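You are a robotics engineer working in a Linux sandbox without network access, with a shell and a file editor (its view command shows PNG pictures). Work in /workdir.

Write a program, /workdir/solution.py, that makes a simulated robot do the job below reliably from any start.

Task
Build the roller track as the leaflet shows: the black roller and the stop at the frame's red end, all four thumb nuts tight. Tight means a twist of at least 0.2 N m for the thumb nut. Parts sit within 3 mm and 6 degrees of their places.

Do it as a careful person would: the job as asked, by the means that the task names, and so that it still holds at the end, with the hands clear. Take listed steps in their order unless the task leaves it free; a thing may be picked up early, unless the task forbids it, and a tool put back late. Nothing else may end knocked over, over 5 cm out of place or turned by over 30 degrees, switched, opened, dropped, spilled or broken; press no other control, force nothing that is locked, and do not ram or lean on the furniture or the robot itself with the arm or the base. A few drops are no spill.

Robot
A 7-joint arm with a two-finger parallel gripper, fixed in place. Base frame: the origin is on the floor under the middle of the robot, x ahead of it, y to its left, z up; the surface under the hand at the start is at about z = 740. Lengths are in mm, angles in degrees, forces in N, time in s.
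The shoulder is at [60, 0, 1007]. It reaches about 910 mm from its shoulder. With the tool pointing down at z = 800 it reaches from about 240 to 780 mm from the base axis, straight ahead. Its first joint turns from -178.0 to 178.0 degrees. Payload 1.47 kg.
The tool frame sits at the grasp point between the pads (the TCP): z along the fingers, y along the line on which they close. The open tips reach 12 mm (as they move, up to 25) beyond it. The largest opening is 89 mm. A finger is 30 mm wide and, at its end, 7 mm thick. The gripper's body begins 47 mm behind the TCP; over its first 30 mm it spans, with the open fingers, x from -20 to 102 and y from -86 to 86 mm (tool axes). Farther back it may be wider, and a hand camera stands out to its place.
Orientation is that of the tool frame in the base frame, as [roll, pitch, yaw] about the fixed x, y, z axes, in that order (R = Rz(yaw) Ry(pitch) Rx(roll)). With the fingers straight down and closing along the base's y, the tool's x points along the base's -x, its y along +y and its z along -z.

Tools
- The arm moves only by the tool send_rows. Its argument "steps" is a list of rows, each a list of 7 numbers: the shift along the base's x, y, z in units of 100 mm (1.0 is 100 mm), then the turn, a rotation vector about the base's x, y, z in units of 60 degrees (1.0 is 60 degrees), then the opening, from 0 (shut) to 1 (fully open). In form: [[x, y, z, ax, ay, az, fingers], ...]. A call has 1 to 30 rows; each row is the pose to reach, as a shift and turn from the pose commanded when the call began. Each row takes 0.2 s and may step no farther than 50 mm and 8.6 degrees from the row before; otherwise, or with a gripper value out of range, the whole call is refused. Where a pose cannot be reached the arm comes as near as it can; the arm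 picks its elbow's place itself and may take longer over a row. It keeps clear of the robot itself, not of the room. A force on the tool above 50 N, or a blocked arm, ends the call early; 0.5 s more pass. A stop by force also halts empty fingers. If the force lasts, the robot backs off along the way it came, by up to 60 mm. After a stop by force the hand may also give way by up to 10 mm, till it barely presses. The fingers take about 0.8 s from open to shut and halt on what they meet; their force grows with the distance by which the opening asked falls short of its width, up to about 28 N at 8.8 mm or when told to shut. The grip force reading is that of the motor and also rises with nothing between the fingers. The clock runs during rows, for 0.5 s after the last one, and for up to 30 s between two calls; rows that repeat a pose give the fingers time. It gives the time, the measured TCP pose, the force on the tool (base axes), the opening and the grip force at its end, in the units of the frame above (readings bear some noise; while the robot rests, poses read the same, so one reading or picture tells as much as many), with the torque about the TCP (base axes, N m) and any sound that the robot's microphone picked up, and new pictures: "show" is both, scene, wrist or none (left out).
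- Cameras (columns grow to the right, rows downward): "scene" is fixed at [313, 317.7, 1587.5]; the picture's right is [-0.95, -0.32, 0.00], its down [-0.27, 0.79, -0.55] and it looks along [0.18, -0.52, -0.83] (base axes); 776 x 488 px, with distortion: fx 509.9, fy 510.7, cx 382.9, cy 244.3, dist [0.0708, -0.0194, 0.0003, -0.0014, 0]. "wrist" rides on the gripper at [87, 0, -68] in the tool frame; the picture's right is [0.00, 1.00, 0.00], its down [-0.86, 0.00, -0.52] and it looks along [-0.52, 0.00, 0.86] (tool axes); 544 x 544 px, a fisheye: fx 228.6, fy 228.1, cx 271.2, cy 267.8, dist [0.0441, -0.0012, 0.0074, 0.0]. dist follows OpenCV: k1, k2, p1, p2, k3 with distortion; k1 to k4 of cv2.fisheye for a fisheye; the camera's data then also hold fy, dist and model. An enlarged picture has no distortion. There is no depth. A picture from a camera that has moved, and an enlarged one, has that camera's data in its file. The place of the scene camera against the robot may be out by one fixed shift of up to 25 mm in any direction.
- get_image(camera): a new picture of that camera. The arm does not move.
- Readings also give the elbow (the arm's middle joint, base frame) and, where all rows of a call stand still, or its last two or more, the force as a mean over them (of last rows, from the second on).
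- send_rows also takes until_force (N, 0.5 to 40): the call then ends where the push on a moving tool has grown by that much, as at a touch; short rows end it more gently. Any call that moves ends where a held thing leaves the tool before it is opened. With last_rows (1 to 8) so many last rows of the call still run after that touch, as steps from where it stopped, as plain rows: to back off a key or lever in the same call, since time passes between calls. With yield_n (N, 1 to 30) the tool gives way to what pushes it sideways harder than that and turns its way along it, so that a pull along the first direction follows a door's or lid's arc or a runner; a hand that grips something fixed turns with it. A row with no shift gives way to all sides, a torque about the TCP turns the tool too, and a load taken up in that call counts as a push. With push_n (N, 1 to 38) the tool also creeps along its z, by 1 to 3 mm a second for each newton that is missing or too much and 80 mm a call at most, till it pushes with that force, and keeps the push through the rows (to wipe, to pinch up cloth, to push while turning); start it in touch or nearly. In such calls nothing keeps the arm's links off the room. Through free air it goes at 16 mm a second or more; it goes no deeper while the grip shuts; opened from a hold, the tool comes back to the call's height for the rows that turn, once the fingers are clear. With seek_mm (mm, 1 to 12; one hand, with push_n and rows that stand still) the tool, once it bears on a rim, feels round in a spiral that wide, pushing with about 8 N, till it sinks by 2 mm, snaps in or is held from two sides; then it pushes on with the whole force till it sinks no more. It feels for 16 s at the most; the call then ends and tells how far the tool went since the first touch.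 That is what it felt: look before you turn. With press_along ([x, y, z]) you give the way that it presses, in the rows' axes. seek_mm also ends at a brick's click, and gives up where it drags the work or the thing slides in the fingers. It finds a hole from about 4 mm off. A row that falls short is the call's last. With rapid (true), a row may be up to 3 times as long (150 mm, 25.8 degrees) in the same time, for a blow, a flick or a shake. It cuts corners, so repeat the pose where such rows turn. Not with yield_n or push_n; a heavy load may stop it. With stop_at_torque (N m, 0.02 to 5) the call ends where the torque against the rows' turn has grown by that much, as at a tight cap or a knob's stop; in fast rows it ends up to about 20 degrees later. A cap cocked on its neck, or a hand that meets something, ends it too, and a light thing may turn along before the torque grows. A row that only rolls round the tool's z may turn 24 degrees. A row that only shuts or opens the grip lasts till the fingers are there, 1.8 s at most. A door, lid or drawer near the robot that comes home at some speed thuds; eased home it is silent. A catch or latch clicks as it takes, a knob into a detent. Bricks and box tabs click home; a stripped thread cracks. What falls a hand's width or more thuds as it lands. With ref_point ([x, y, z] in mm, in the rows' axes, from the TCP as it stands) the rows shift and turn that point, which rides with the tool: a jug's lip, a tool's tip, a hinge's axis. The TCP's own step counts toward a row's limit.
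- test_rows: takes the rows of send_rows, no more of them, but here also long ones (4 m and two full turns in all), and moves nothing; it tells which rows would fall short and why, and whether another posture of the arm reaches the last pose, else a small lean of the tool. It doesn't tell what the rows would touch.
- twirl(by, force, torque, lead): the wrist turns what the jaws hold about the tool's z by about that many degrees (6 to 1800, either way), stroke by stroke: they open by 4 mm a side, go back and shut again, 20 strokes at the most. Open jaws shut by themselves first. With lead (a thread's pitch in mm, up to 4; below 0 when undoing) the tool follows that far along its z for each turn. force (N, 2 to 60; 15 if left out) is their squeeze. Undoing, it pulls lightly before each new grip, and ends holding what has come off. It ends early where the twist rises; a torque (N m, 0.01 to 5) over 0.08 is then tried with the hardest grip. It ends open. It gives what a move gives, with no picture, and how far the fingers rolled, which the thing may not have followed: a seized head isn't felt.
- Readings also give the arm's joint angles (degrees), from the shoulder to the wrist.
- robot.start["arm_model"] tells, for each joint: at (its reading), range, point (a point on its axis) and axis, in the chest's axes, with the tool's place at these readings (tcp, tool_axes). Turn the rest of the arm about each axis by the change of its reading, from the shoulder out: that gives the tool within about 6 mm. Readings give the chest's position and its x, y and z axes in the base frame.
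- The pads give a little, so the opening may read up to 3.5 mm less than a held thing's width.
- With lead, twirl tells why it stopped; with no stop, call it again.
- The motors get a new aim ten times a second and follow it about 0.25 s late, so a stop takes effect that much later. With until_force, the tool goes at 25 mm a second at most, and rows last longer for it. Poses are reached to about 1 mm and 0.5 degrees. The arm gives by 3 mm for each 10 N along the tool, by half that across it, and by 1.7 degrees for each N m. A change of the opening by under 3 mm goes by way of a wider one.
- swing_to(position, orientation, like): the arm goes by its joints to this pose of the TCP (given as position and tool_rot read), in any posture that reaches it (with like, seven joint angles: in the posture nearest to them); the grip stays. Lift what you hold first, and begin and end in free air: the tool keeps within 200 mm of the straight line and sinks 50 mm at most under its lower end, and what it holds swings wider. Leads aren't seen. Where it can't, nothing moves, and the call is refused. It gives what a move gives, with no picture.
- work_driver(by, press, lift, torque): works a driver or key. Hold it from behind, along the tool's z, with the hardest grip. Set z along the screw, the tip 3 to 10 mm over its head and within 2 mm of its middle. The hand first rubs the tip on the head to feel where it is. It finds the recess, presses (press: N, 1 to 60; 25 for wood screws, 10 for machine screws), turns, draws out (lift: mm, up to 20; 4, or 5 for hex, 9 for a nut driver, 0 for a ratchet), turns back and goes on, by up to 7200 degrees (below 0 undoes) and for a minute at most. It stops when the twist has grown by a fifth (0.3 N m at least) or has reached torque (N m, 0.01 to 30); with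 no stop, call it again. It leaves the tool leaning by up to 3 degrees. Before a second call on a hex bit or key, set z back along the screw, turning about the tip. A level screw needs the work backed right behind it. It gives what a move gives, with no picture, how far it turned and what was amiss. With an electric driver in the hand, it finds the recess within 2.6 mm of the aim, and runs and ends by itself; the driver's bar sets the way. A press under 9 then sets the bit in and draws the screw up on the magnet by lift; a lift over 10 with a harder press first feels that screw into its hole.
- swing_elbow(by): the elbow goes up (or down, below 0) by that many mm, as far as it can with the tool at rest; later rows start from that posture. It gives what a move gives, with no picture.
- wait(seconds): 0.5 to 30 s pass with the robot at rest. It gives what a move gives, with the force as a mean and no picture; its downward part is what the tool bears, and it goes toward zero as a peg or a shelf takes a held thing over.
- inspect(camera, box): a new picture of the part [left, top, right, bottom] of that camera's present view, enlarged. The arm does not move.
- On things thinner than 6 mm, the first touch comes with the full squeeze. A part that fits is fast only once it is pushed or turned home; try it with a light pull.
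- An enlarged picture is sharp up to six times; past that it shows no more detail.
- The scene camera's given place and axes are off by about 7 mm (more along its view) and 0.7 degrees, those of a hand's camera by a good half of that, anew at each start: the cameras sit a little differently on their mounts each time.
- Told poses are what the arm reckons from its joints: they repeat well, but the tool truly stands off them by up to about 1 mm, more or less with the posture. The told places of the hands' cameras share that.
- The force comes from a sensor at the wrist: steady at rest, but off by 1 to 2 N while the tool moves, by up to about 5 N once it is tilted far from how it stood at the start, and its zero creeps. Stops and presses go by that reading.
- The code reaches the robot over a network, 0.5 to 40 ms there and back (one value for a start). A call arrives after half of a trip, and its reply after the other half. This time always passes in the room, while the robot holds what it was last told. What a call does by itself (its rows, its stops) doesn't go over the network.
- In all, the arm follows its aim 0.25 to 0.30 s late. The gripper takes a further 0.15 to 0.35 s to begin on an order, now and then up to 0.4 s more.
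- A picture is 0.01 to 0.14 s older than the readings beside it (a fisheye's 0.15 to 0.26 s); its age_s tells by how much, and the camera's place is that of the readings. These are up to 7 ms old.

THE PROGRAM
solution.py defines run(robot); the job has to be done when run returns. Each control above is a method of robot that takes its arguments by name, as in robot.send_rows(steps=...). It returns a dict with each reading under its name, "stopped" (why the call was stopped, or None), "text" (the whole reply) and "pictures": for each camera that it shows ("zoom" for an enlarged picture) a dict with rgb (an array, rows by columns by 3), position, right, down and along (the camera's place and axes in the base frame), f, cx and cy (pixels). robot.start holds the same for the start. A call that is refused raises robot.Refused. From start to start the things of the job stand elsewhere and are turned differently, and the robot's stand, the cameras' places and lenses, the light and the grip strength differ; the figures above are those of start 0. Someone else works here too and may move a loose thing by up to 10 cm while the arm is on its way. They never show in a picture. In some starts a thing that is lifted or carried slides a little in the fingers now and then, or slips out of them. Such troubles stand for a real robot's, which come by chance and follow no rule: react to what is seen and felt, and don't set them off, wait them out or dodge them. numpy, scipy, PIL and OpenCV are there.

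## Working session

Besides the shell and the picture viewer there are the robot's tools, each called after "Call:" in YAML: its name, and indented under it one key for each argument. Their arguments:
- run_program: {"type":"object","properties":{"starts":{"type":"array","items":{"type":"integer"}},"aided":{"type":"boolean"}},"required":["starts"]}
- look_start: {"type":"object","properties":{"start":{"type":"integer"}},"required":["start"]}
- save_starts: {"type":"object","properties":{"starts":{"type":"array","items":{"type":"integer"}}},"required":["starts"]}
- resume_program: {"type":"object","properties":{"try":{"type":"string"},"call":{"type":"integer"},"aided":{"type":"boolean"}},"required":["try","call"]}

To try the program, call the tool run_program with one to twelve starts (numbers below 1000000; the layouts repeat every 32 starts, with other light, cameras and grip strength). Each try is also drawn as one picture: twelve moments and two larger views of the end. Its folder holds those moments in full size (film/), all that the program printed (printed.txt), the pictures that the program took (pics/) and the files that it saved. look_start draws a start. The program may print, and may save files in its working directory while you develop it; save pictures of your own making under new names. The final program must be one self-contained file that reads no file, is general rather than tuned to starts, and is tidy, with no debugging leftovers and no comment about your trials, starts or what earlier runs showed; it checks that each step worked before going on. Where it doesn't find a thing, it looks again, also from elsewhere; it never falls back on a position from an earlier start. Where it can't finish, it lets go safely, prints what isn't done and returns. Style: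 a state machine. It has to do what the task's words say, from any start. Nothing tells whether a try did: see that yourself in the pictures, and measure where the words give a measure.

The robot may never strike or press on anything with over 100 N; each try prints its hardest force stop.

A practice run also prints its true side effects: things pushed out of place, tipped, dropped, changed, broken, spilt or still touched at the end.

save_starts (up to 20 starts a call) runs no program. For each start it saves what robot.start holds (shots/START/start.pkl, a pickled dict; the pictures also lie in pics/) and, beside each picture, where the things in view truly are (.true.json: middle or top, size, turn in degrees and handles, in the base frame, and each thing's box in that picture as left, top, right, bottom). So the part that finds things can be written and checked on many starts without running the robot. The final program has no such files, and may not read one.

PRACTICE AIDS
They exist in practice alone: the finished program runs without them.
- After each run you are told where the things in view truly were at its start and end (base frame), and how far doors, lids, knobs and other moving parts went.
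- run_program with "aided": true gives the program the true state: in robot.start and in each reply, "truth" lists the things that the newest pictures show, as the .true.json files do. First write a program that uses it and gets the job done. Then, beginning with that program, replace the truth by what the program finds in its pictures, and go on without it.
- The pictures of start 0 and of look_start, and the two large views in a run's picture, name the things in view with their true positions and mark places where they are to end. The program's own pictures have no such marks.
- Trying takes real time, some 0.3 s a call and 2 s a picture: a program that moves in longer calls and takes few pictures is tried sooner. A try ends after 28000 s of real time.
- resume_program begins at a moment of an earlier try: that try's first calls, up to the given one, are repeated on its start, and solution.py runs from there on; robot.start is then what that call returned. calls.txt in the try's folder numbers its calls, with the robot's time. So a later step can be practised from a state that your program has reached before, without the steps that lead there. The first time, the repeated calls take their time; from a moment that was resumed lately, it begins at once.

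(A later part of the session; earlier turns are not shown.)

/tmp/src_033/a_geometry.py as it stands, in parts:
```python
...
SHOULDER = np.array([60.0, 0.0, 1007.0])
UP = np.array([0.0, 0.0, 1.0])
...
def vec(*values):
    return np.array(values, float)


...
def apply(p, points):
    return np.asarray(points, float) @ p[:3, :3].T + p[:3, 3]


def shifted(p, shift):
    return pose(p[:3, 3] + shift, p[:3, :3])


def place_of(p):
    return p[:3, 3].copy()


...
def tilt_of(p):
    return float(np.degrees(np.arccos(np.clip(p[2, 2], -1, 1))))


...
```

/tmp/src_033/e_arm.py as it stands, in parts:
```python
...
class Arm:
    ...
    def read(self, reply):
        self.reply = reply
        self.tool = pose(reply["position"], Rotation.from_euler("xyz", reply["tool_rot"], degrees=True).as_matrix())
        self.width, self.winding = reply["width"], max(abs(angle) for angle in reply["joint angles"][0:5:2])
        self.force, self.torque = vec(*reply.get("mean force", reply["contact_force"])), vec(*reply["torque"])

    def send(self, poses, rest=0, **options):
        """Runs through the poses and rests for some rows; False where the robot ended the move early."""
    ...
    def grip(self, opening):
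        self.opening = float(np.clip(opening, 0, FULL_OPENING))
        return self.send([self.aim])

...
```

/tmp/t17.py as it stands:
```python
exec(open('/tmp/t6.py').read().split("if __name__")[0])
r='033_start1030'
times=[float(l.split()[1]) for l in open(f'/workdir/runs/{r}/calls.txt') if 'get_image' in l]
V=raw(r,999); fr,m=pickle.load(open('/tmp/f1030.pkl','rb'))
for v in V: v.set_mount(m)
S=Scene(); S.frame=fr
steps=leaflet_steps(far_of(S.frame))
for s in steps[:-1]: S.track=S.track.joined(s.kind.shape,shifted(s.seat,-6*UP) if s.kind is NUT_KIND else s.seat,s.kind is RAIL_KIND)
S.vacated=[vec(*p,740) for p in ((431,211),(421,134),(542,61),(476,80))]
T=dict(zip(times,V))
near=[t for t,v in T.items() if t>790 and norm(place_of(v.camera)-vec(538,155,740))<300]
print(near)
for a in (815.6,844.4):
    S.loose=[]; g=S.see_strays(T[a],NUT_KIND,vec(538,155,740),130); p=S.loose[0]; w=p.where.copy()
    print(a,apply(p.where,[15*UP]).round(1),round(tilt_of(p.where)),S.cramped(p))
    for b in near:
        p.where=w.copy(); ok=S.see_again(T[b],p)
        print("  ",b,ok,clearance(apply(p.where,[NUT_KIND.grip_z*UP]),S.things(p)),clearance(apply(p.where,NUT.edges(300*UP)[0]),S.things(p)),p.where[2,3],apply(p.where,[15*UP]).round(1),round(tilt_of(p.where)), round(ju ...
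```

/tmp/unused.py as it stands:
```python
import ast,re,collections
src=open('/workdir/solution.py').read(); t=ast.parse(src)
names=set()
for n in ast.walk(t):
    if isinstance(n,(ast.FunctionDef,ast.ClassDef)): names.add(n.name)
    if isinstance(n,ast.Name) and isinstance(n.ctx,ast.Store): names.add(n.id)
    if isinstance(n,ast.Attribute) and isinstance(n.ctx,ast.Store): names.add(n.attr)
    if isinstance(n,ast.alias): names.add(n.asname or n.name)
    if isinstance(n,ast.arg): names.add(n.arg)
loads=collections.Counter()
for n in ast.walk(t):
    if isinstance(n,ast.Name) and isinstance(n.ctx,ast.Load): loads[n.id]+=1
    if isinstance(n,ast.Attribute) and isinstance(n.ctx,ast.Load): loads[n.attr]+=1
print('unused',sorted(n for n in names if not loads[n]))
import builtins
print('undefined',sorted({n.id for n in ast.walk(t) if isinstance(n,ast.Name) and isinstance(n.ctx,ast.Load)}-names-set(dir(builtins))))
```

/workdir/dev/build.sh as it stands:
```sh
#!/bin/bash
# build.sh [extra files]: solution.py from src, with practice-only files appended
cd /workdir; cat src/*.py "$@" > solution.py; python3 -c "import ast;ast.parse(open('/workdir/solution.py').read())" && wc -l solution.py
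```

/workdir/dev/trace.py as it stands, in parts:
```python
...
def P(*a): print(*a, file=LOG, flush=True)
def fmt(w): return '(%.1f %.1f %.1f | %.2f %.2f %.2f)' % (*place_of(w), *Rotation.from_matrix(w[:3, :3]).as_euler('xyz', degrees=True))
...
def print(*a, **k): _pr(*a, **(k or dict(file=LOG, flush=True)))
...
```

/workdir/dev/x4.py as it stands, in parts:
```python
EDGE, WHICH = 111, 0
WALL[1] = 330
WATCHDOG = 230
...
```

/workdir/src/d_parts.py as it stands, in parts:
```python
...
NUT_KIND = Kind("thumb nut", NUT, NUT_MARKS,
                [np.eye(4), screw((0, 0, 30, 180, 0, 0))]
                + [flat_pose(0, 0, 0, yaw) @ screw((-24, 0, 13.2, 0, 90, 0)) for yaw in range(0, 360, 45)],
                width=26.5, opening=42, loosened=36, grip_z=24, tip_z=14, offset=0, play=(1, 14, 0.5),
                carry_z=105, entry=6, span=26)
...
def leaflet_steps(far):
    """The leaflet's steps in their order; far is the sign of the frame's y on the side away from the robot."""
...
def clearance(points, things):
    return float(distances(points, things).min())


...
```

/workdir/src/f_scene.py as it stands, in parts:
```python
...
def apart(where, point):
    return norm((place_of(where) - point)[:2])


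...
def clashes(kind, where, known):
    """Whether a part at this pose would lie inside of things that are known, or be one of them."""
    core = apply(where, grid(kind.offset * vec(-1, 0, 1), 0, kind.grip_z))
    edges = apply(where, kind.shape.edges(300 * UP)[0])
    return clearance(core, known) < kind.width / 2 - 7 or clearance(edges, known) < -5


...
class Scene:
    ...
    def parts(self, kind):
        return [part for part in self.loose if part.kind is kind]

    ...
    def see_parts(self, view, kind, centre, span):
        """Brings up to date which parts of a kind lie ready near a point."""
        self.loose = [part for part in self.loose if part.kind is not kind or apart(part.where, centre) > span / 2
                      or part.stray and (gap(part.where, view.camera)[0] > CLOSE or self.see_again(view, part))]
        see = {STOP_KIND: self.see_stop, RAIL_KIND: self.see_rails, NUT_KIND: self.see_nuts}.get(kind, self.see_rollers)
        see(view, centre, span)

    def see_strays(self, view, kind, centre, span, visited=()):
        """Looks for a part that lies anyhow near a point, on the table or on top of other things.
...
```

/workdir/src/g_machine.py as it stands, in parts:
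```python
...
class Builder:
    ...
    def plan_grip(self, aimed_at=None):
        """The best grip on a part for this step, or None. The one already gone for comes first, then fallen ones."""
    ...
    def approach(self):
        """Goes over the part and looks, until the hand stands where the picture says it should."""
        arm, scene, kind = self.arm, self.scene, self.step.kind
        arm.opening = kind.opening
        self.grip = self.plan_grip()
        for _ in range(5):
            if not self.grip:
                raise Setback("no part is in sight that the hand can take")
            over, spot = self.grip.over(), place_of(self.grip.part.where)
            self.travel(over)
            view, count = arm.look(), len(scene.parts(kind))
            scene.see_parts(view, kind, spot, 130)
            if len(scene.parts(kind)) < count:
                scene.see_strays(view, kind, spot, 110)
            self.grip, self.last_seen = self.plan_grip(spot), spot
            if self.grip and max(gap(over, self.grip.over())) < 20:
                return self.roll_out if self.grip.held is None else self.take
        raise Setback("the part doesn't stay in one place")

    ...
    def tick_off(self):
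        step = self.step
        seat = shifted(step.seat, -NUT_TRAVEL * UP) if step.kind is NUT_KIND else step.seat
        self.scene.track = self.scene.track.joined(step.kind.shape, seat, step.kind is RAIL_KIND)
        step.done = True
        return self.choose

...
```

```bash
cd /workdir; python3 - <<'EOF'
def sub(path, old, new):
    s = open(path).read(); assert s.count(old) == 1, (path, old, s.count(old)); open(path, 'w').write(s.replace(old, new))
sub('src/f_scene.py', '''    return clearance(core, known) < kind.width / 2 - 7 or clearance(edges, known) < -5''',
'''    return clearance(core, known) < (3 if kind is NUT_KIND else kind.width / 2 - 7) or clearance(edges, known) < -5''')
EOF
dev/build.sh; cat >> /tmp/t17.py <<'EOF'
for b in near:
    S.loose=[]; S.see_parts(T[b],NUT_KIND,vec(538,155,740),200); n=len(S.loose); g=S.see_strays(T[b],NUT_KIND,vec(538,155,740),200)
    print(b,n,g,[(apply(p.where,[24*UP]).round(1),round(tilt_of(p.where))) for p in S.loose])
EOF
python3 /tmp/t17.py | cut -c1-170 | awk '{print}' | sed -n '1,17p;34,60p'
cat > dev/x5.py <<'EOF'

WALL[1] = 420
WATCHDOG = 300
def run(robot):
    global B
    B = Builder(Spy(robot)); B.state = ''
    S = B.scene
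    S.frame = np.array([[0.7388484987231038, 0.6738715722855623, 0.0, 590.7791460393138], [-0.6738715722855623, 0.7388484987231038, 0.0, 281.10683434974635], [0.0, 0.0, 1.0, 740.0], [0.0, 0.0, 0.0, 1.0]])
    B.arm.mount = np.array([3.1383657092731507, 2.669939237841726, 2.96995208075622, -0.034891023327360125, 0.17437200337528105, 0.1669891205897744])
    B.steps = leaflet_steps(np.sign(S.frame[:3, 1] @ (place_of(S.frame) - SHOULDER)))
    for s in B.steps[:-2]:
        B.step = s; B.tick_off()
    S.vacated = [vec(*p, 740) for p in ((431, 211), (421, 134))]
    real_choose, real_survey = B.choose, B.survey
    def begin():
        B.arm.send([B.arm.aim], rest=1)
        B.choose = lambda: None
        real_survey()
        B.steps[-2].done = True
        real_choose()
        S.loose = [p for p in S.loose if p.kind is not NUT_KIND]
        B.last_seen = vec(538, 155, 740)
        real_plan = B.plan_grip
        def plan(*a):
            keep = S.loose
            S.loose = [p for p in keep if p.kind is not NUT_KIND or p.stray or B.setbacks > 0]
            g = real_plan(*a); S.loose = keep
            P('PLAN', g and (fmt(g.pick), g.rest is not None and fmt(g.rest)))
            return g
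        B.plan_grip = plan
        return B.hunt
    B.find_frame = begin
    try: B.run()
    except Exception: P(traceback.format_exc()); _pr(traceback.format_exc()[-400:])
    P('END', B.arm.reply['time']); _pr('done', sum(s.done for s in B.steps))
EOF
python3 - <<'EOF'
exec(open('/workdir/dev/use.py').read())
print([s.name for s in leaflet_steps(1)])
EOF
sed -n 1,50p src/e_arm.py
```

```text
1889 solution.py
[800.9, 815.6, 830.7, 844.4, 872.8, 980.7, 1053.5, 1069.2, 1083.9, 1099.0, 1243.9, 1257.8, 1270.8, 1295.7, 1378.6]
815.6 [[537.4 155.2 755. ]] 180 True
   800.9 True 5.928877770514305 -0.12318739199213269 769.9288720514198 [[537.4 155.3 754.9]] 180 0.74
   815.6 True 5.360663996750304 -0.7094105847768333 769.3603350305495 [[537.6 155.4 754.4]] 180 0.95
   830.7 False 5.627302010329686 -0.43148045349505537 769.6271978630687 [[537.5 155.4 754.6]] 180 0.0
   844.4 True 6.351124916607773 0.29586235071951705 770.351087797574 [[537.2 155.2 755.4]] 180 0.84
   872.8 True 6.063855528154022 0.00940580373389821 770.0638286121952 [[537.3 155.  755.1]] 180 0.75
   980.7 True 5.753373863580919 -0.30345230075238305 769.7533110962869 [[537.4 155.3 754.8]] 180 0.79
   1053.5 True 5.992362471304546 -0.06282885042162434 769.9923257864385 [[537.4 155.1 755. ]] 180 0.84
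   1069.2 True 6.295265638472756 0.2211219888049527 770.2948968232982 [[537.4 155.1 755.3]] 180 0.82
   1083.9 False 5.80468786233962 -0.2516328609630136 769.8046336582968 [[537.5 155.3 754.8]] 180 0.53
   1099.0 True 6.423082530750889 0.3700982036240248 770.4230706310773 [[537.1 154.9 755.4]] 180 0.94
   1243.9 True 5.883339868009898 -0.17119546876836012 769.8833120483014 [[537.3 155.  754.9]] 180 0.76
   1257.8 False 5.557846216880762 -0.5005073714742139 769.5577519297536 [[537.5 155.4 754.6]] 180 0.0
   1270.8 True 6.5889693195478 0.5369256127827384 770.5889636688703 [[537.1 155.1 755.6]] 180 0.8
   1295.7 True 6.369007458235956 0.30842176794965326 770.3688563651758 [[537.2 155.  755.4]] 180 0.77
   1378.6 False 5.557846216880762 -0.5005073714742139 769.5577519297536 [[537.5 155.4 754.6]] 180 0.0
800.9 0 [537.36 155.37 770.  ] [(array([[537.4, 155.4, 746. ]]), 180)]
815.6 0 [537.38 155.23 770.  ] [(array([[537.4, 155.2, 746. ]]), 180)]
830.7 0 None []
844.4 0 [537.22 155.37 770.  ] [(array([[537.2, 155.4, 746. ]]), 180)]
872.8 0 [537.47 154.62 770.  ] [(array([[537.5, 154.6, 746. ]]), 180)]
980.7 0 [537.42 155.13 770.  ] [(array([[537.4, 155.1, 746. ]]), 180)]
1053.5 0 [537.46 155.03 770.  ] [(array([[537.5, 155. , 746. ]]), 180)]
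1069.2 0 [537.74 154.87 770.  ] [(array([[537.7, 154.9, 746. ]]), 180)]
1083.9 0 None []
1099.0 0 [537.05 155.01 770.  ] [(array([[537.1, 155. , 746. ]]), 180)]
1243.9 0 [537.47 154.82 770.  ] [(array([[537.5, 154.8, 746. ]]), 180)]
1257.8 0 None []
1270.8 0 [537.07 155.38 770.  ] [(array([[537.1, 155.4, 746. ]]), 180)]
1295.7 0 [537.16 154.94 770.  ] [(array([[537.2, 154.9, 746. ]]), 180)]
1378.6 0 None []
['steel roller in slot 1', 'steel roller in slot 2', 'steel roller in slot 3', 'steel roller in slot 4', 'steel roller in slot 5', 'steel roller in slot 6', 'black roller in slot 7', 'stop in slot 8', 'far rail', 'near rail', 'thumb nut on the far rail at the red end', 'thumb nut on the far rail at the plain end', 'thumb nut on the near rail at the red end', 'thumb nut on the near rail at the plain end']


# --------------------------------------------------------------------------------------
# The arm and its camera.
# --------------------------------------------------------------------------------------
FULL_OPENING = 89.0


class Setback(Exception):
    """A step went otherwise than planned."""


class Arm:
    def __init__(self, robot):
        self.robot = robot
        self.read(robot.start)
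        self.aim, self.opening = self.tool, self.width
        self.mount, self.table = np.zeros(6), vec(105, 145, 115)

    def read(self, reply):
        self.reply = reply
        self.tool = pose(reply["position"], Rotation.from_euler("xyz", reply["tool_rot"], degrees=True).as_matrix())
        self.width, self.winding = reply["width"], max(abs(angle) for angle in reply["joint angles"][0:5:2])
        self.force, self.torque = vec(*reply.get("mean force", reply["contact_force"])), vec(*reply["torque"])

    def send(self, poses, rest=0, **options):
        """Runs through the poses and rests for some rows; False where the robot ended the move early."""
        poses = list(poses) + [poses[-1]] * rest
        while poses:
            rows, last = [], np.zeros(3)
            for goal in poses[:30]:
                rotvec = rotvec_of(goal[:3, :3] @ self.aim[:3, :3].T)
                last = min(rotvec, rotvec - 360 * unit(rotvec), key=lambda v: norm(v - last))
                rows.append([*(goal[:3, 3] - self.aim[:3, 3]) / 100, *last / 60, self.opening / FULL_OPENING])
            self.read(self.robot.send_rows(steps=np.array(rows).tolist(), **options))
            self.aim, poses = goal, poses[30:]
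            distance, angle = gap(self.tool, self.aim)
            if self.reply["stopped"]:
                self.aim = self.tool
            if self.reply["stopped"] or distance > 6 or angle > 3:
                return False
        return True

    def settle(self):
        """In free air the hand stands where it is commanded, but for some friction; giving way shifts the command."""
        distance, angle = gap(self.tool, self.aim)
        halfway = straight(self.aim, self.tool, distance / 1.9 + 1e-6)[0]
        self.aim = self.tool if distance > 1.5 or angle > 0.8 else halfway

    def line(self, goal, step=45.0, **options):
```

```bash
cd /workdir; python3 - <<'EOF'
s=open('dev/x5.py').read()
a=s.index("    for s in B.steps[:-2]:"); b=s.index("    B.find_frame = begin")
s=s[:a]+'''    for s in B.steps[:11]:
        B.step = s; B.tick_off()
    S.vacated = [vec(*p, 740) for p in ((431, 211), (421, 134))]
    real_choose, real_survey = B.choose, B.survey
    def begin():
        B.arm.send([B.arm.aim], rest=1)
        B.choose = lambda: None
        real_survey()
        real_choose()
        others = [place_of(p.where) for p in S.parts(NUT_KIND)]
        P('OTHERS', others)
        S.parts = lambda kind: [p for p in S.loose if p.kind is kind and all(apart(p.where, o) > 15 for o in others)]
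        B.last_seen = vec(538, 155, 740)
        real_plan = B.plan_grip
        def plan(*a):
            g = real_plan(*a)
            P('PLAN', g and (fmt(g.pick), g.rest is not None and fmt(g.rest)))
            return g
        B.plan_grip = plan
        B.screw_on = lambda: None
        return B.hunt
'''+s[b:]
s=s.replace('WALL[1] = 420','WALL[1] = 330').replace('WATCHDOG = 300','WATCHDOG = 330')
open('dev/x5.py','w').write(s)
EOF
dev/build.sh dev/trace.py dev/x5.py; ls runs | tail -3
```

```text
2005 solution.py
033_start1049
033_start1053
fake
```

Call:
resume_program:
  try: "033_start1030"
  call: 285

```text
start 1030: the program ran to its end; ended at 456 s after 0 calls; force stops 0; side effects: none; picture: runs/034_start1030/film.png
truly, at the start (base frame, mm): track frame middle [593.0, 279.0, 773.0], turned -42.0 degrees; steel roller middle [245.0, 378.0, 763.0], turned 45.0 degrees; steel roller middle [282.0, 416.0, 763.0], turned 45.0 degrees; steel roller middle [357.0, 491.0, 763.0], turned 45.0 degrees; steel roller middle [394.0, 529.0, 763.0], turned 45.0 degrees; steel roller middle [432.0, 566.0, 763.0], turned 45.0 degrees; steel roller middle [469.0, 604.0, 763.0], turned 45.0 degrees; brake roller middle [320.0, 453.0, 763.0], turned 45.0 degrees; end stop middle [920.0, 65.0, 774.0], turned -58.0 degrees; guide rail middle [731.0, 67.0, 750.0], turned -134.0 degrees; guide rail middle [785.0, 31.0, 750.0], turned 45.0 degrees; thumb nut middle [431.0, 211.0, 755.0], turned -7.0 degrees; thumb nut middle [421.0, 134.0, 755.0], turned 150.0 degrees; thumb nut middle [542.0, 61.0, 755.0], turned 51.0 degrees; thumb nut middle [476.0, 80.0, 755.0], turned -83.0 degrees; roller rack middle [357.0, 490.0, 755.0], turned 45.0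 degrees
truly, at the end (base frame, mm): track frame middle [593.0, 279.0, 773.0], turned -42.0 degrees; steel roller middle [509.0, 356.0, 781.0], turned -42.0 degrees; steel roller middle [542.0, 326.0, 781.0], turned -42.0 degrees; steel roller middle [476.0, 385.0, 781.0], turned -42.0 degrees; steel roller middle [575.0, 297.0, 781.0], turned -42.0 degrees; steel roller middle [607.0, 267.0, 781.0], turned -42.0 degrees; steel roller middle [639.0, 237.0, 781.0], turned -42.0 degrees; brake roller middle [673.0, 208.0, 781.0], turned -42.0 degrees; end stop middle [706.0, 178.0, 797.0], turned -42.0 degrees; guide rail middle [653.0, 348.0, 800.0], turned -43.0 degrees; guide rail middle [529.0, 213.0, 800.0], turned 138.0 degrees; thumb nut middle [431.0, 211.0, 755.0], turned -7.0 degrees; thumb nut middle [737.0, 278.0, 809.0], turned 118.0 degrees; thumb nut middle [542.0, 61.0, 755.0], turned 51.0 degrees; thumb nut middle [538.0, 155.0, 755.0], turned -118.0 degrees
solution.py", line 1092, in send
    self.read(self.robot.send_rows(steps=np.array(rows).tolist(), **options))
              ~~~~~~~~~~~~~~~~~~~~^^^^^^^^^^^^^^^^^^^^^^^^^^^^^^^^^^^^^^^^^^
  File "solution.py", line 1906, in call
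    if time.time() - WALL[0] > WALL[1]: raise RuntimeError('wall clock')
                                        ^^^^^^^^^^^^^^^^^^^^^^^^^^^^^^^^
RuntimeError: wall clock

done 11
```

```bash
cd /workdir; sed -i 's/((431, 211), (421, 134))/((476, 80), (421, 134))/; s/^    global B$/    global B; WALL[0] = time.time()/' dev/x5.py; sed -i 's/WALL\[1\] = 330/WALL[1] = 270/' dev/x5.py; dev/build.sh dev/trace.py dev/x5.py
```

```text
2005 solution.py
```

Call:
resume_program:
  try: "033_start1030"
  call: 285

```text
start 1030: the program ran to its end; ended at 634 s after 41 calls; force stops 0; side effects: none; picture: runs/035_start1030/film.png
truly, at the start (base frame, mm): track frame middle [593.0, 279.0, 773.0], turned -42.0 degrees; steel roller middle [245.0, 378.0, 763.0], turned 45.0 degrees; steel roller middle [282.0, 416.0, 763.0], turned 45.0 degrees; steel roller middle [357.0, 491.0, 763.0], turned 45.0 degrees; steel roller middle [394.0, 529.0, 763.0], turned 45.0 degrees; steel roller middle [432.0, 566.0, 763.0], turned 45.0 degrees; steel roller middle [469.0, 604.0, 763.0], turned 45.0 degrees; brake roller middle [320.0, 453.0, 763.0], turned 45.0 degrees; end stop middle [920.0, 65.0, 774.0], turned -58.0 degrees; guide rail middle [731.0, 67.0, 750.0], turned -134.0 degrees; guide rail middle [785.0, 31.0, 750.0], turned 45.0 degrees; thumb nut middle [431.0, 211.0, 755.0], turned -7.0 degrees; thumb nut middle [421.0, 134.0, 755.0], turned 150.0 degrees; thumb nut middle [542.0, 61.0, 755.0], turned 51.0 degrees; thumb nut middle [476.0, 80.0, 755.0], turned -83.0 degrees; roller rack middle [357.0, 490.0, 755.0], turned 45.0 degrees
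truly, at the end (base frame, mm): track frame middle [593.0, 279.0, 773.0], turned -42.0 degrees; steel roller middle [509.0, 356.0, 781.0], turned -42.0 degrees; steel roller middle [542.0, 326.0, 781.0], turned -42.0 degrees; steel roller middle [476.0, 385.0, 781.0], turned -42.0 degrees; steel roller middle [575.0, 297.0, 781.0], turned -42.0 degrees; steel roller middle [607.0, 267.0, 781.0], turned -42.0 degrees; steel roller middle [639.0, 237.0, 781.0], turned -42.0 degrees; brake roller middle [673.0, 208.0, 781.0], turned -42.0 degrees; end stop middle [706.0, 178.0, 797.0], turned -42.0 degrees; guide rail middle [653.0, 348.0, 800.0], turned -43.0 degrees; guide rail middle [529.0, 213.0, 800.0], turned 138.0 degrees; thumb nut middle [431.0, 211.0, 755.0], turned -7.0 degrees; thumb nut middle [737.0, 278.0, 809.0], turned 118.0 degrees; thumb nut middle [542.0, 61.0, 755.0], turned 51.0 degrees; thumb nut middle [477.0, 80.0, 755.0], turned -118.0 degrees; roller rack middle [357.0, 491.0, 755.0], turned 45.0 degrees
t('truth'); S = B.scene
  File "solution.py", line 1148, in look
    picture = self.robot.get_image(camera="wrist")["pictures"]["wrist"]
              ~~~~~~~~~~~~~~~~~~~~^^^^^^^^^^^^^^^^
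  File "solution.py", line 1906, in call
    if time.time() - WALL[0] > WALL[1]: raise RuntimeError('wall clock')
                                        ^^^^^^^^^^^^^^^^^^^^^^^^^^^^^^^^
RuntimeError: wall clock

done 11
```

```bash
cd /workdir; grep -v "^      fit\|^      held" runs/035_start1030/log.txt | cut -c1-190 | grep "==\|!!\|PLAN\|strays\|parts\|OTHERS\|STOP\|Error\|END\|Setback\|Not done" | head -90
```

```text
== survey | thumb nut on the far rail at the red end 
      parts 0.4s
      parts 0.1s
      parts 0.1s
      parts 0.2s (542.6 61.9 740.0 | 0.00 0.00 0.01) (431.9 211.6 740.0 | 0.00 -0.00 0.00)
OTHERS [array([542.64,  61.85, 740.  ]), array([431.87, 211.58, 740.  ])]
== hunt | thumb nut on the far rail at the plain end 
      parts 0.2s
      strays 9.0s S(537.3 155.2 770.0 | 180.00 -0.00 -0.75)
      parts 0.3s S(537.4 155.3 771.5 | -179.98 -0.23 -0.89)
      strays 8.5s S(537.4 155.3 771.5 | -179.98 -0.23 -0.89)
      parts 0.2s S(537.4 155.3 771.5 | -179.98 -0.23 -0.89)
      strays 9.2s S(537.4 155.3 771.5 | -179.98 -0.23 -0.89)
PLAN ('(534.8 152.3 766.5 | 180.00 0.00 48.00)', '(473.3 77.0 766.5 | 180.00 0.00 48.00)')
== approach | thumb nut on the far rail at the plain end 
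PLAN ('(534.8 152.3 766.5 | 180.00 0.00 48.00)', '(473.3 77.0 766.5 | 180.00 0.00 48.00)')
      parts 0.2s S(537.5 155.2 770.7 | -179.90 -0.14 -0.50)
PLAN ('(534.9 152.3 766.5 | 180.00 0.00 48.00)', '(473.3 77.0 766.5 | 180.00 0.00 48.00)')
== take | thumb nut on the far rail at the plain end 
== put_down | thumb nut on the far rail at the plain end held (-2.6 3.0 4.2 | 0.03 -0.17 -48.50)
  #18 t524.1 n10 yield_n=2 until_for=4 [473.9  76.8 766.1] [48.3  0.1 -0.3] e [ 0.6 -0.2  3.6] F [ 0.  -0.1  0.8] T [0.05 0.   0.02] w 26.5 27.8 q [ 21  13 -10 140   5  27 -41] S344 STOP sto
== hunt | thumb nut on the far rail at the plain end 
      parts 0.2s
      strays 9.9s S(476.5 79.8 770.0 | -180.00 -0.00 -0.58)
      parts 0.3s S(476.4 79.5 769.7 | -179.61 0.04 -0.62)
      strays 8.7s S(476.4 79.5 769.7 | -179.61 0.04 -0.62)
      parts 0.2s S(476.4 79.5 769.7 | -179.61 0.04 -0.62)
      strays 10.5s S(476.4 79.5 769.7 | -179.61 0.04 -0.62)
      parts 0.3s S(476.5 79.8 770.6 | -179.66 0.04 -0.61)
      strays 9.5s S(476.5 79.8 770.6 | -179.66 0.04 -0.61) S(506.2 294.4 760.0 | 22.50 61.41 163.76)
      parts 0.3s S(476.5 79.8 770.6 | -179.66 0.04 -0.61)
      strays 9.3s S(476.5 79.8 770.6 | -179.66 0.04 -0.61)
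      parts 0.1s S(476.5 79.8 770.6 | -179.66 0.04 -0.61)
      strays 9.6s S(476.5 79.8 770.6 | -179.66 0.04 -0.61)
PLAN ('(461.0 88.9 764.8 | 180.00 -70.00 -30.00)', '(491.7 71.0 771.2 | 180.00 19.65 -30.00)')
== approach | thumb nut on the far rail at the plain end 
PLAN ('(461.0 88.9 764.8 | 180.00 -70.00 -30.00)', '(491.7 71.0 771.2 | 180.00 19.65 -30.00)')
      parts 0.2s S(476.3 79.5 769.7 | -179.57 0.04 -0.78)
PLAN ('(476.3 77.3 771.1 | 180.00 20.00 90.00)', '(476.0 54.6 764.8 | 180.00 -69.57 90.00)')
      parts 0.2s S(476.7 79.8 771.1 | -179.66 0.04 -0.69)
PLAN ('(461.2 88.9 765.3 | 180.00 -70.00 -30.00)', '(491.7 71.0 771.2 | 180.00 19.66 -30.00)')
      parts 0.2s S(476.3 78.9 769.3 | -179.59 0.07 -0.66)
PLAN ('(476.3 76.6 770.6 | 180.00 20.00 90.00)', '(476.0 54.6 764.7 | 180.00 -69.59 90.00)')
    view, count = arm.look(), len(scene.parts(kind))
    if time.time() - WALL[0] > WALL[1]: raise RuntimeError('wall clock')
RuntimeError: wall clock
END 634.0
```

```bash
cd /workdir; python3 - <<'EOF'
def sub(path, old, new):
    s = open(path).read(); assert s.count(old) == 1, (path, old, s.count(old)); open(path, 'w').write(s.replace(old, new))
sub('src/g_machine.py', '''            self.grip, self.last_seen = self.plan_grip(spot), spot
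            if self.grip and max''', '''            former, self.grip, self.last_seen = self.grip, self.plan_grip(spot), spot
            if self.grip and self.grip.part is former.part and kind is NUT_KIND and apart(former.part.where, spot) < 3:
                self.grip = replace(former, pick=shifted(former.pick, (place_of(former.part.where) - spot) * (1, 1, 0)))
            if self.grip and max''')
sub('dev/x5.py', "        real_choose()\n", "        real_choose(); B.steps[12].done = B.steps[13].done = True\n")
sub('dev/x5.py', "WALL[1] = 270", "WALL[1] = 290")
EOF
grep -n "^class Grip" -B1 -A18 src/d_parts.py; dev/build.sh dev/trace.py dev/x5.py
```

```text
127-@dataclass
128:class Grip:
129-    part: Part
130-    pick: np.ndarray    # the tool's pose at which the fingers close
131-    up: np.ndarray      # the way along which it comes and goes
132-    held: np.ndarray    # the part in the tool frame; None where it is only rolled along
133-    turn: float = 0.0   # the part's turn about the vertical against its seat
134-    rest: np.ndarray = None     # the tool's pose at which to put it down again, where it can't go to its seat yet
135-
136-    def over(self):
137-        return drawn_in(shifted(self.pick, 60 * self.up))
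138-
139-
140-def reach_cost(tool, up):
141-    """What speaks against a pose and the way to it, or infinity where the arm can't get there."""
142-    poses = tool, shifted(tool, 30 * up)
143-    spare = FULL_STRETCH - max(stretch(p) for p in poses)
144-    wrist = WRIST_RANGE - abs(wrist_turn(tool))
145-    cramped = 250 - radius(place_of(tool) - WRIST_LENGTH * tool[:3, 2])
146-    if spare < 3 or wrist < 3 or cramped > 70:
2007 solution.py
```

Call:
resume_program:
  try: "033_start1030"
  call: 285

```text
start 1030: the program ran to its end; ended at 615 s after 72 calls; force stops 0; side effects: none; picture: runs/036_start1030/film.png
truly, at the start (base frame, mm): track frame middle [593.0, 279.0, 773.0], turned -42.0 degrees; steel roller middle [245.0, 378.0, 763.0], turned 45.0 degrees; steel roller middle [282.0, 416.0, 763.0], turned 45.0 degrees; steel roller middle [357.0, 491.0, 763.0], turned 45.0 degrees; steel roller middle [394.0, 529.0, 763.0], turned 45.0 degrees; steel roller middle [432.0, 566.0, 763.0], turned 45.0 degrees; steel roller middle [469.0, 604.0, 763.0], turned 45.0 degrees; brake roller middle [320.0, 453.0, 763.0], turned 45.0 degrees; end stop middle [920.0, 65.0, 774.0], turned -58.0 degrees; guide rail middle [731.0, 67.0, 750.0], turned -134.0 degrees; guide rail middle [785.0, 31.0, 750.0], turned 45.0 degrees; thumb nut middle [431.0, 211.0, 755.0], turned -7.0 degrees; thumb nut middle [421.0, 134.0, 755.0], turned 150.0 degrees; thumb nut middle [542.0, 61.0, 755.0], turned 51.0 degrees; thumb nut middle [476.0, 80.0, 755.0], turned -83.0 degrees; roller rack middle [357.0, 490.0, 755.0], turned 45.0 degrees
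truly, at the end (base frame, mm): track frame middle [593.0, 279.0, 773.0], turned -42.0 degrees; steel roller middle [509.0, 356.0, 781.0], turned -42.0 degrees; steel roller middle [542.0, 326.0, 781.0], turned -42.0 degrees; steel roller middle [476.0, 385.0, 781.0], turned -42.0 degrees; steel roller middle [575.0, 297.0, 781.0], turned -42.0 degrees; steel roller middle [607.0, 267.0, 781.0], turned -42.0 degrees; steel roller middle [639.0, 237.0, 781.0], turned -42.0 degrees; brake roller middle [673.0, 208.0, 781.0], turned -42.0 degrees; end stop middle [706.0, 178.0, 797.0], turned -42.0 degrees; guide rail middle [653.0, 348.0, 800.0], turned -43.0 degrees; guide rail middle [530.0, 213.0, 800.0], turned 138.0 degrees; thumb nut middle [431.0, 211.0, 755.0], turned -7.0 degrees; thumb nut middle [737.0, 278.0, 809.0], turned 118.0 degrees; thumb nut middle [542.0, 61.0, 755.0], turned 51.0 degrees; thumb nut middle [574.0, 426.0, 815.0], turned 156.0 degrees; roller track leaflet middle [764.0, 522.0, 873.0], turned -40.0 degrees
done 13
```

```bash
cd /workdir; dev/build.sh; awk 'length>120' solution.py; python3 /tmp/unused.py; grep -v "^      fit\|^      held" runs/036_start1030/log.txt | cut -c1-190 | grep "==\|!!\|PLAN\|strays\|parts\|OTHERS\|STOP\|Error\|END\|Setback\|Not done" | head -90
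```

```text
1891 solution.py
unused ['_', '__init__']
undefined ['setback']
== survey | thumb nut on the far rail at the red end 
      parts 0.4s
      parts 0.1s
      parts 0.1s
      parts 0.2s (542.5 61.9 740.0 | 0.00 -0.00 0.00) (431.9 211.6 740.0 | 0.00 -0.00 -0.01)
OTHERS [array([542.51,  61.86, 740.  ]), array([431.87, 211.57, 740.  ])]
== hunt | thumb nut on the far rail at the plain end 
      parts 0.2s (538.6 155.4 740.0 | 0.00 -0.00 0.05)
PLAN ('(538.6 155.4 778.9 | 180.00 -0.00 47.99)', False)
== approach | thumb nut on the far rail at the plain end 
PLAN ('(538.6 155.4 778.9 | 180.00 -0.00 47.99)', False)
      parts 0.1s
      strays 8.5s S(537.6 155.2 770.0 | -180.00 -0.00 -0.08)
PLAN ('(534.9 152.3 766.5 | 180.00 0.00 48.00)', '(473.3 77.0 766.5 | 180.00 0.00 48.00)')
== take | thumb nut on the far rail at the plain end 
== put_down | thumb nut on the far rail at the plain end held (-2.7 3.0 3.5 | 0.00 -0.00 -48.08)
  #14 t490.9 n9 yield_n=2 until_for=4 [474.   77.1 766.5] [48.   0.1  0.1] e [0.7 0.1 4. ] F [ 0.1 -0.4  0.5] T [0.06 0.03 0.02] w 26.5 27.7 q [ 27  14 -15 139   8  28 -43] S345 STOP stopped
== hunt | thumb nut on the far rail at the plain end 
      parts 0.2s
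      strays 9.9s S(476.1 79.4 770.0 | -180.00 -0.00 -0.51)
      parts 0.3s S(475.9 79.2 769.9 | -179.71 -0.12 -0.64)
PLAN ('(476.0 76.9 771.3 | 180.00 20.00 90.00)', '(476.0 54.6 764.7 | 180.00 -69.69 90.00)')
== approach | thumb nut on the far rail at the plain end 
PLAN ('(476.0 76.9 771.3 | 180.00 20.00 90.00)', '(476.0 54.6 764.7 | 180.00 -69.69 90.00)')
      parts 0.2s S(476.0 79.5 770.7 | -179.85 -0.14 -1.10)
PLAN ('(460.6 88.4 764.9 | 180.00 -70.00 -30.00)', '(491.7 70.9 771.2 | 180.00 19.80 -30.00)')
== take | thumb nut on the far rail at the plain end 
== put_down | thumb nut on the far rail at the plain end held (0.1 2.3 -1.4 | 0.13 -20.29 -90.68)
== hunt | thumb nut on the far rail at the plain end 
      parts 0.2s
      strays 9.2s S(482.4 54.0 753.2 | 0.11 90.00 88.39)
      parts 0.3s S(482.4 54.2 752.7 | -179.95 89.82 -91.56)
PLAN ('(483.3 86.6 770.1 | -180.00 -60.00 -91.61)', '(476.0 62.4 772.3 | -180.00 30.18 -90.00)')
== approach | thumb nut on the far rail at the plain end 
PLAN ('(483.3 86.6 770.1 | -180.00 -60.00 -91.61)', '(476.0 62.4 772.3 | -180.00 30.18 -90.00)')
      parts 0.3s S(482.2 54.1 752.8 | -0.03 89.95 88.11)
PLAN ('(483.3 86.5 770.3 | -180.00 -60.00 -91.86)', '(476.0 62.5 772.4 | -180.00 29.95 -90.00)')
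== take | thumb nut on the far rail at the plain end 
  #39 t560.6 n8 until_for=8 [484.1  86.5 784.7] [-91.5  59.4   0.1] e [ 1.   0.  14.6] F [-0.3 -0.7  0.2] T [ 0.07 -0.01  0.03] w 42.0 0.1 q [-83 -85 106 111  28  72  99] S464 STOP stopped i
!! SETBACK the fingers met something on the way to the part
Setback at thumb nut on the far rail at the plain end: the fingers met something on the way to the part.
== recover | thumb nut on the far rail at the plain end 
== hunt | thumb nut on the far rail at the plain end 
      parts 0.3s S(482.6 54.5 752.0 | -179.90 89.88 -91.02)
PLAN ('(483.3 92.0 771.5 | 180.00 20.00 88.89)', '(476.0 60.4 777.5 | -180.00 -70.12 90.00)')
== approach | thumb nut on the far rail at the plain end 
PLAN ('(483.3 92.0 771.5 | 180.00 20.00 88.89)', '(476.0 60.4 777.5 | -180.00 -70.12 90.00)')
      parts 0.2s S(482.6 54.0 753.3 | -0.32 89.97 88.66)
PLAN ('(483.3 91.5 772.8 | 180.00 20.00 88.98)', '(476.0 60.4 777.5 | 180.00 -69.97 90.00)')
== take | thumb nut on the far rail at the plain end 
== put_down | thumb nut on the far rail at the plain end held (-19.6 -0.0 37.5 | 180.00 -70.12 0.00)
== hunt | thumb nut on the far rail at the plain end 
      parts 0.2s (476.8 77.9 740.0 | 0.00 -0.00 -0.05)
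PLAN ('(476.8 77.9 778.9 | -180.00 -0.00 10.59)', False)
== approach | thumb nut on the far rail at the plain end 
PLAN ('(476.8 77.9 778.9 | -180.00 -0.00 10.59)', False)
      parts 0.2s (476.9 77.7 740.0 | -0.00 -0.00 -0.07)
PLAN ('(476.9 77.7 778.9 | 180.00 -0.00 10.56)', False)
== take | thumb nut on the far rail at the plain end 
== align | thumb nut on the far rail at the plain end held (0.0 0.0 38.9 | 180.00 0.00 0.00)
== insert | thumb nut on the far rail at the plain end held (-0.2 0.2 38.9 | 179.99 0.00 0.00)
== release | thumb nut on the far rail at the plain end held (-0.2 0.2 38.9 | 179.99 0.00 0.00)
== check | thumb nut on the far rail at the plain end 
Not done: thumb nut on the far rail at the plain end.
END 614.7
```

```bash
cd /workdir; cp solution.py /tmp/solution_037.py; cp -r src /tmp/src_037; grep -c "Spy\|pickle\|open(" solution.py; tail -4 solution.py
```

```text
0


def run(robot):
    Builder(robot).run()
```

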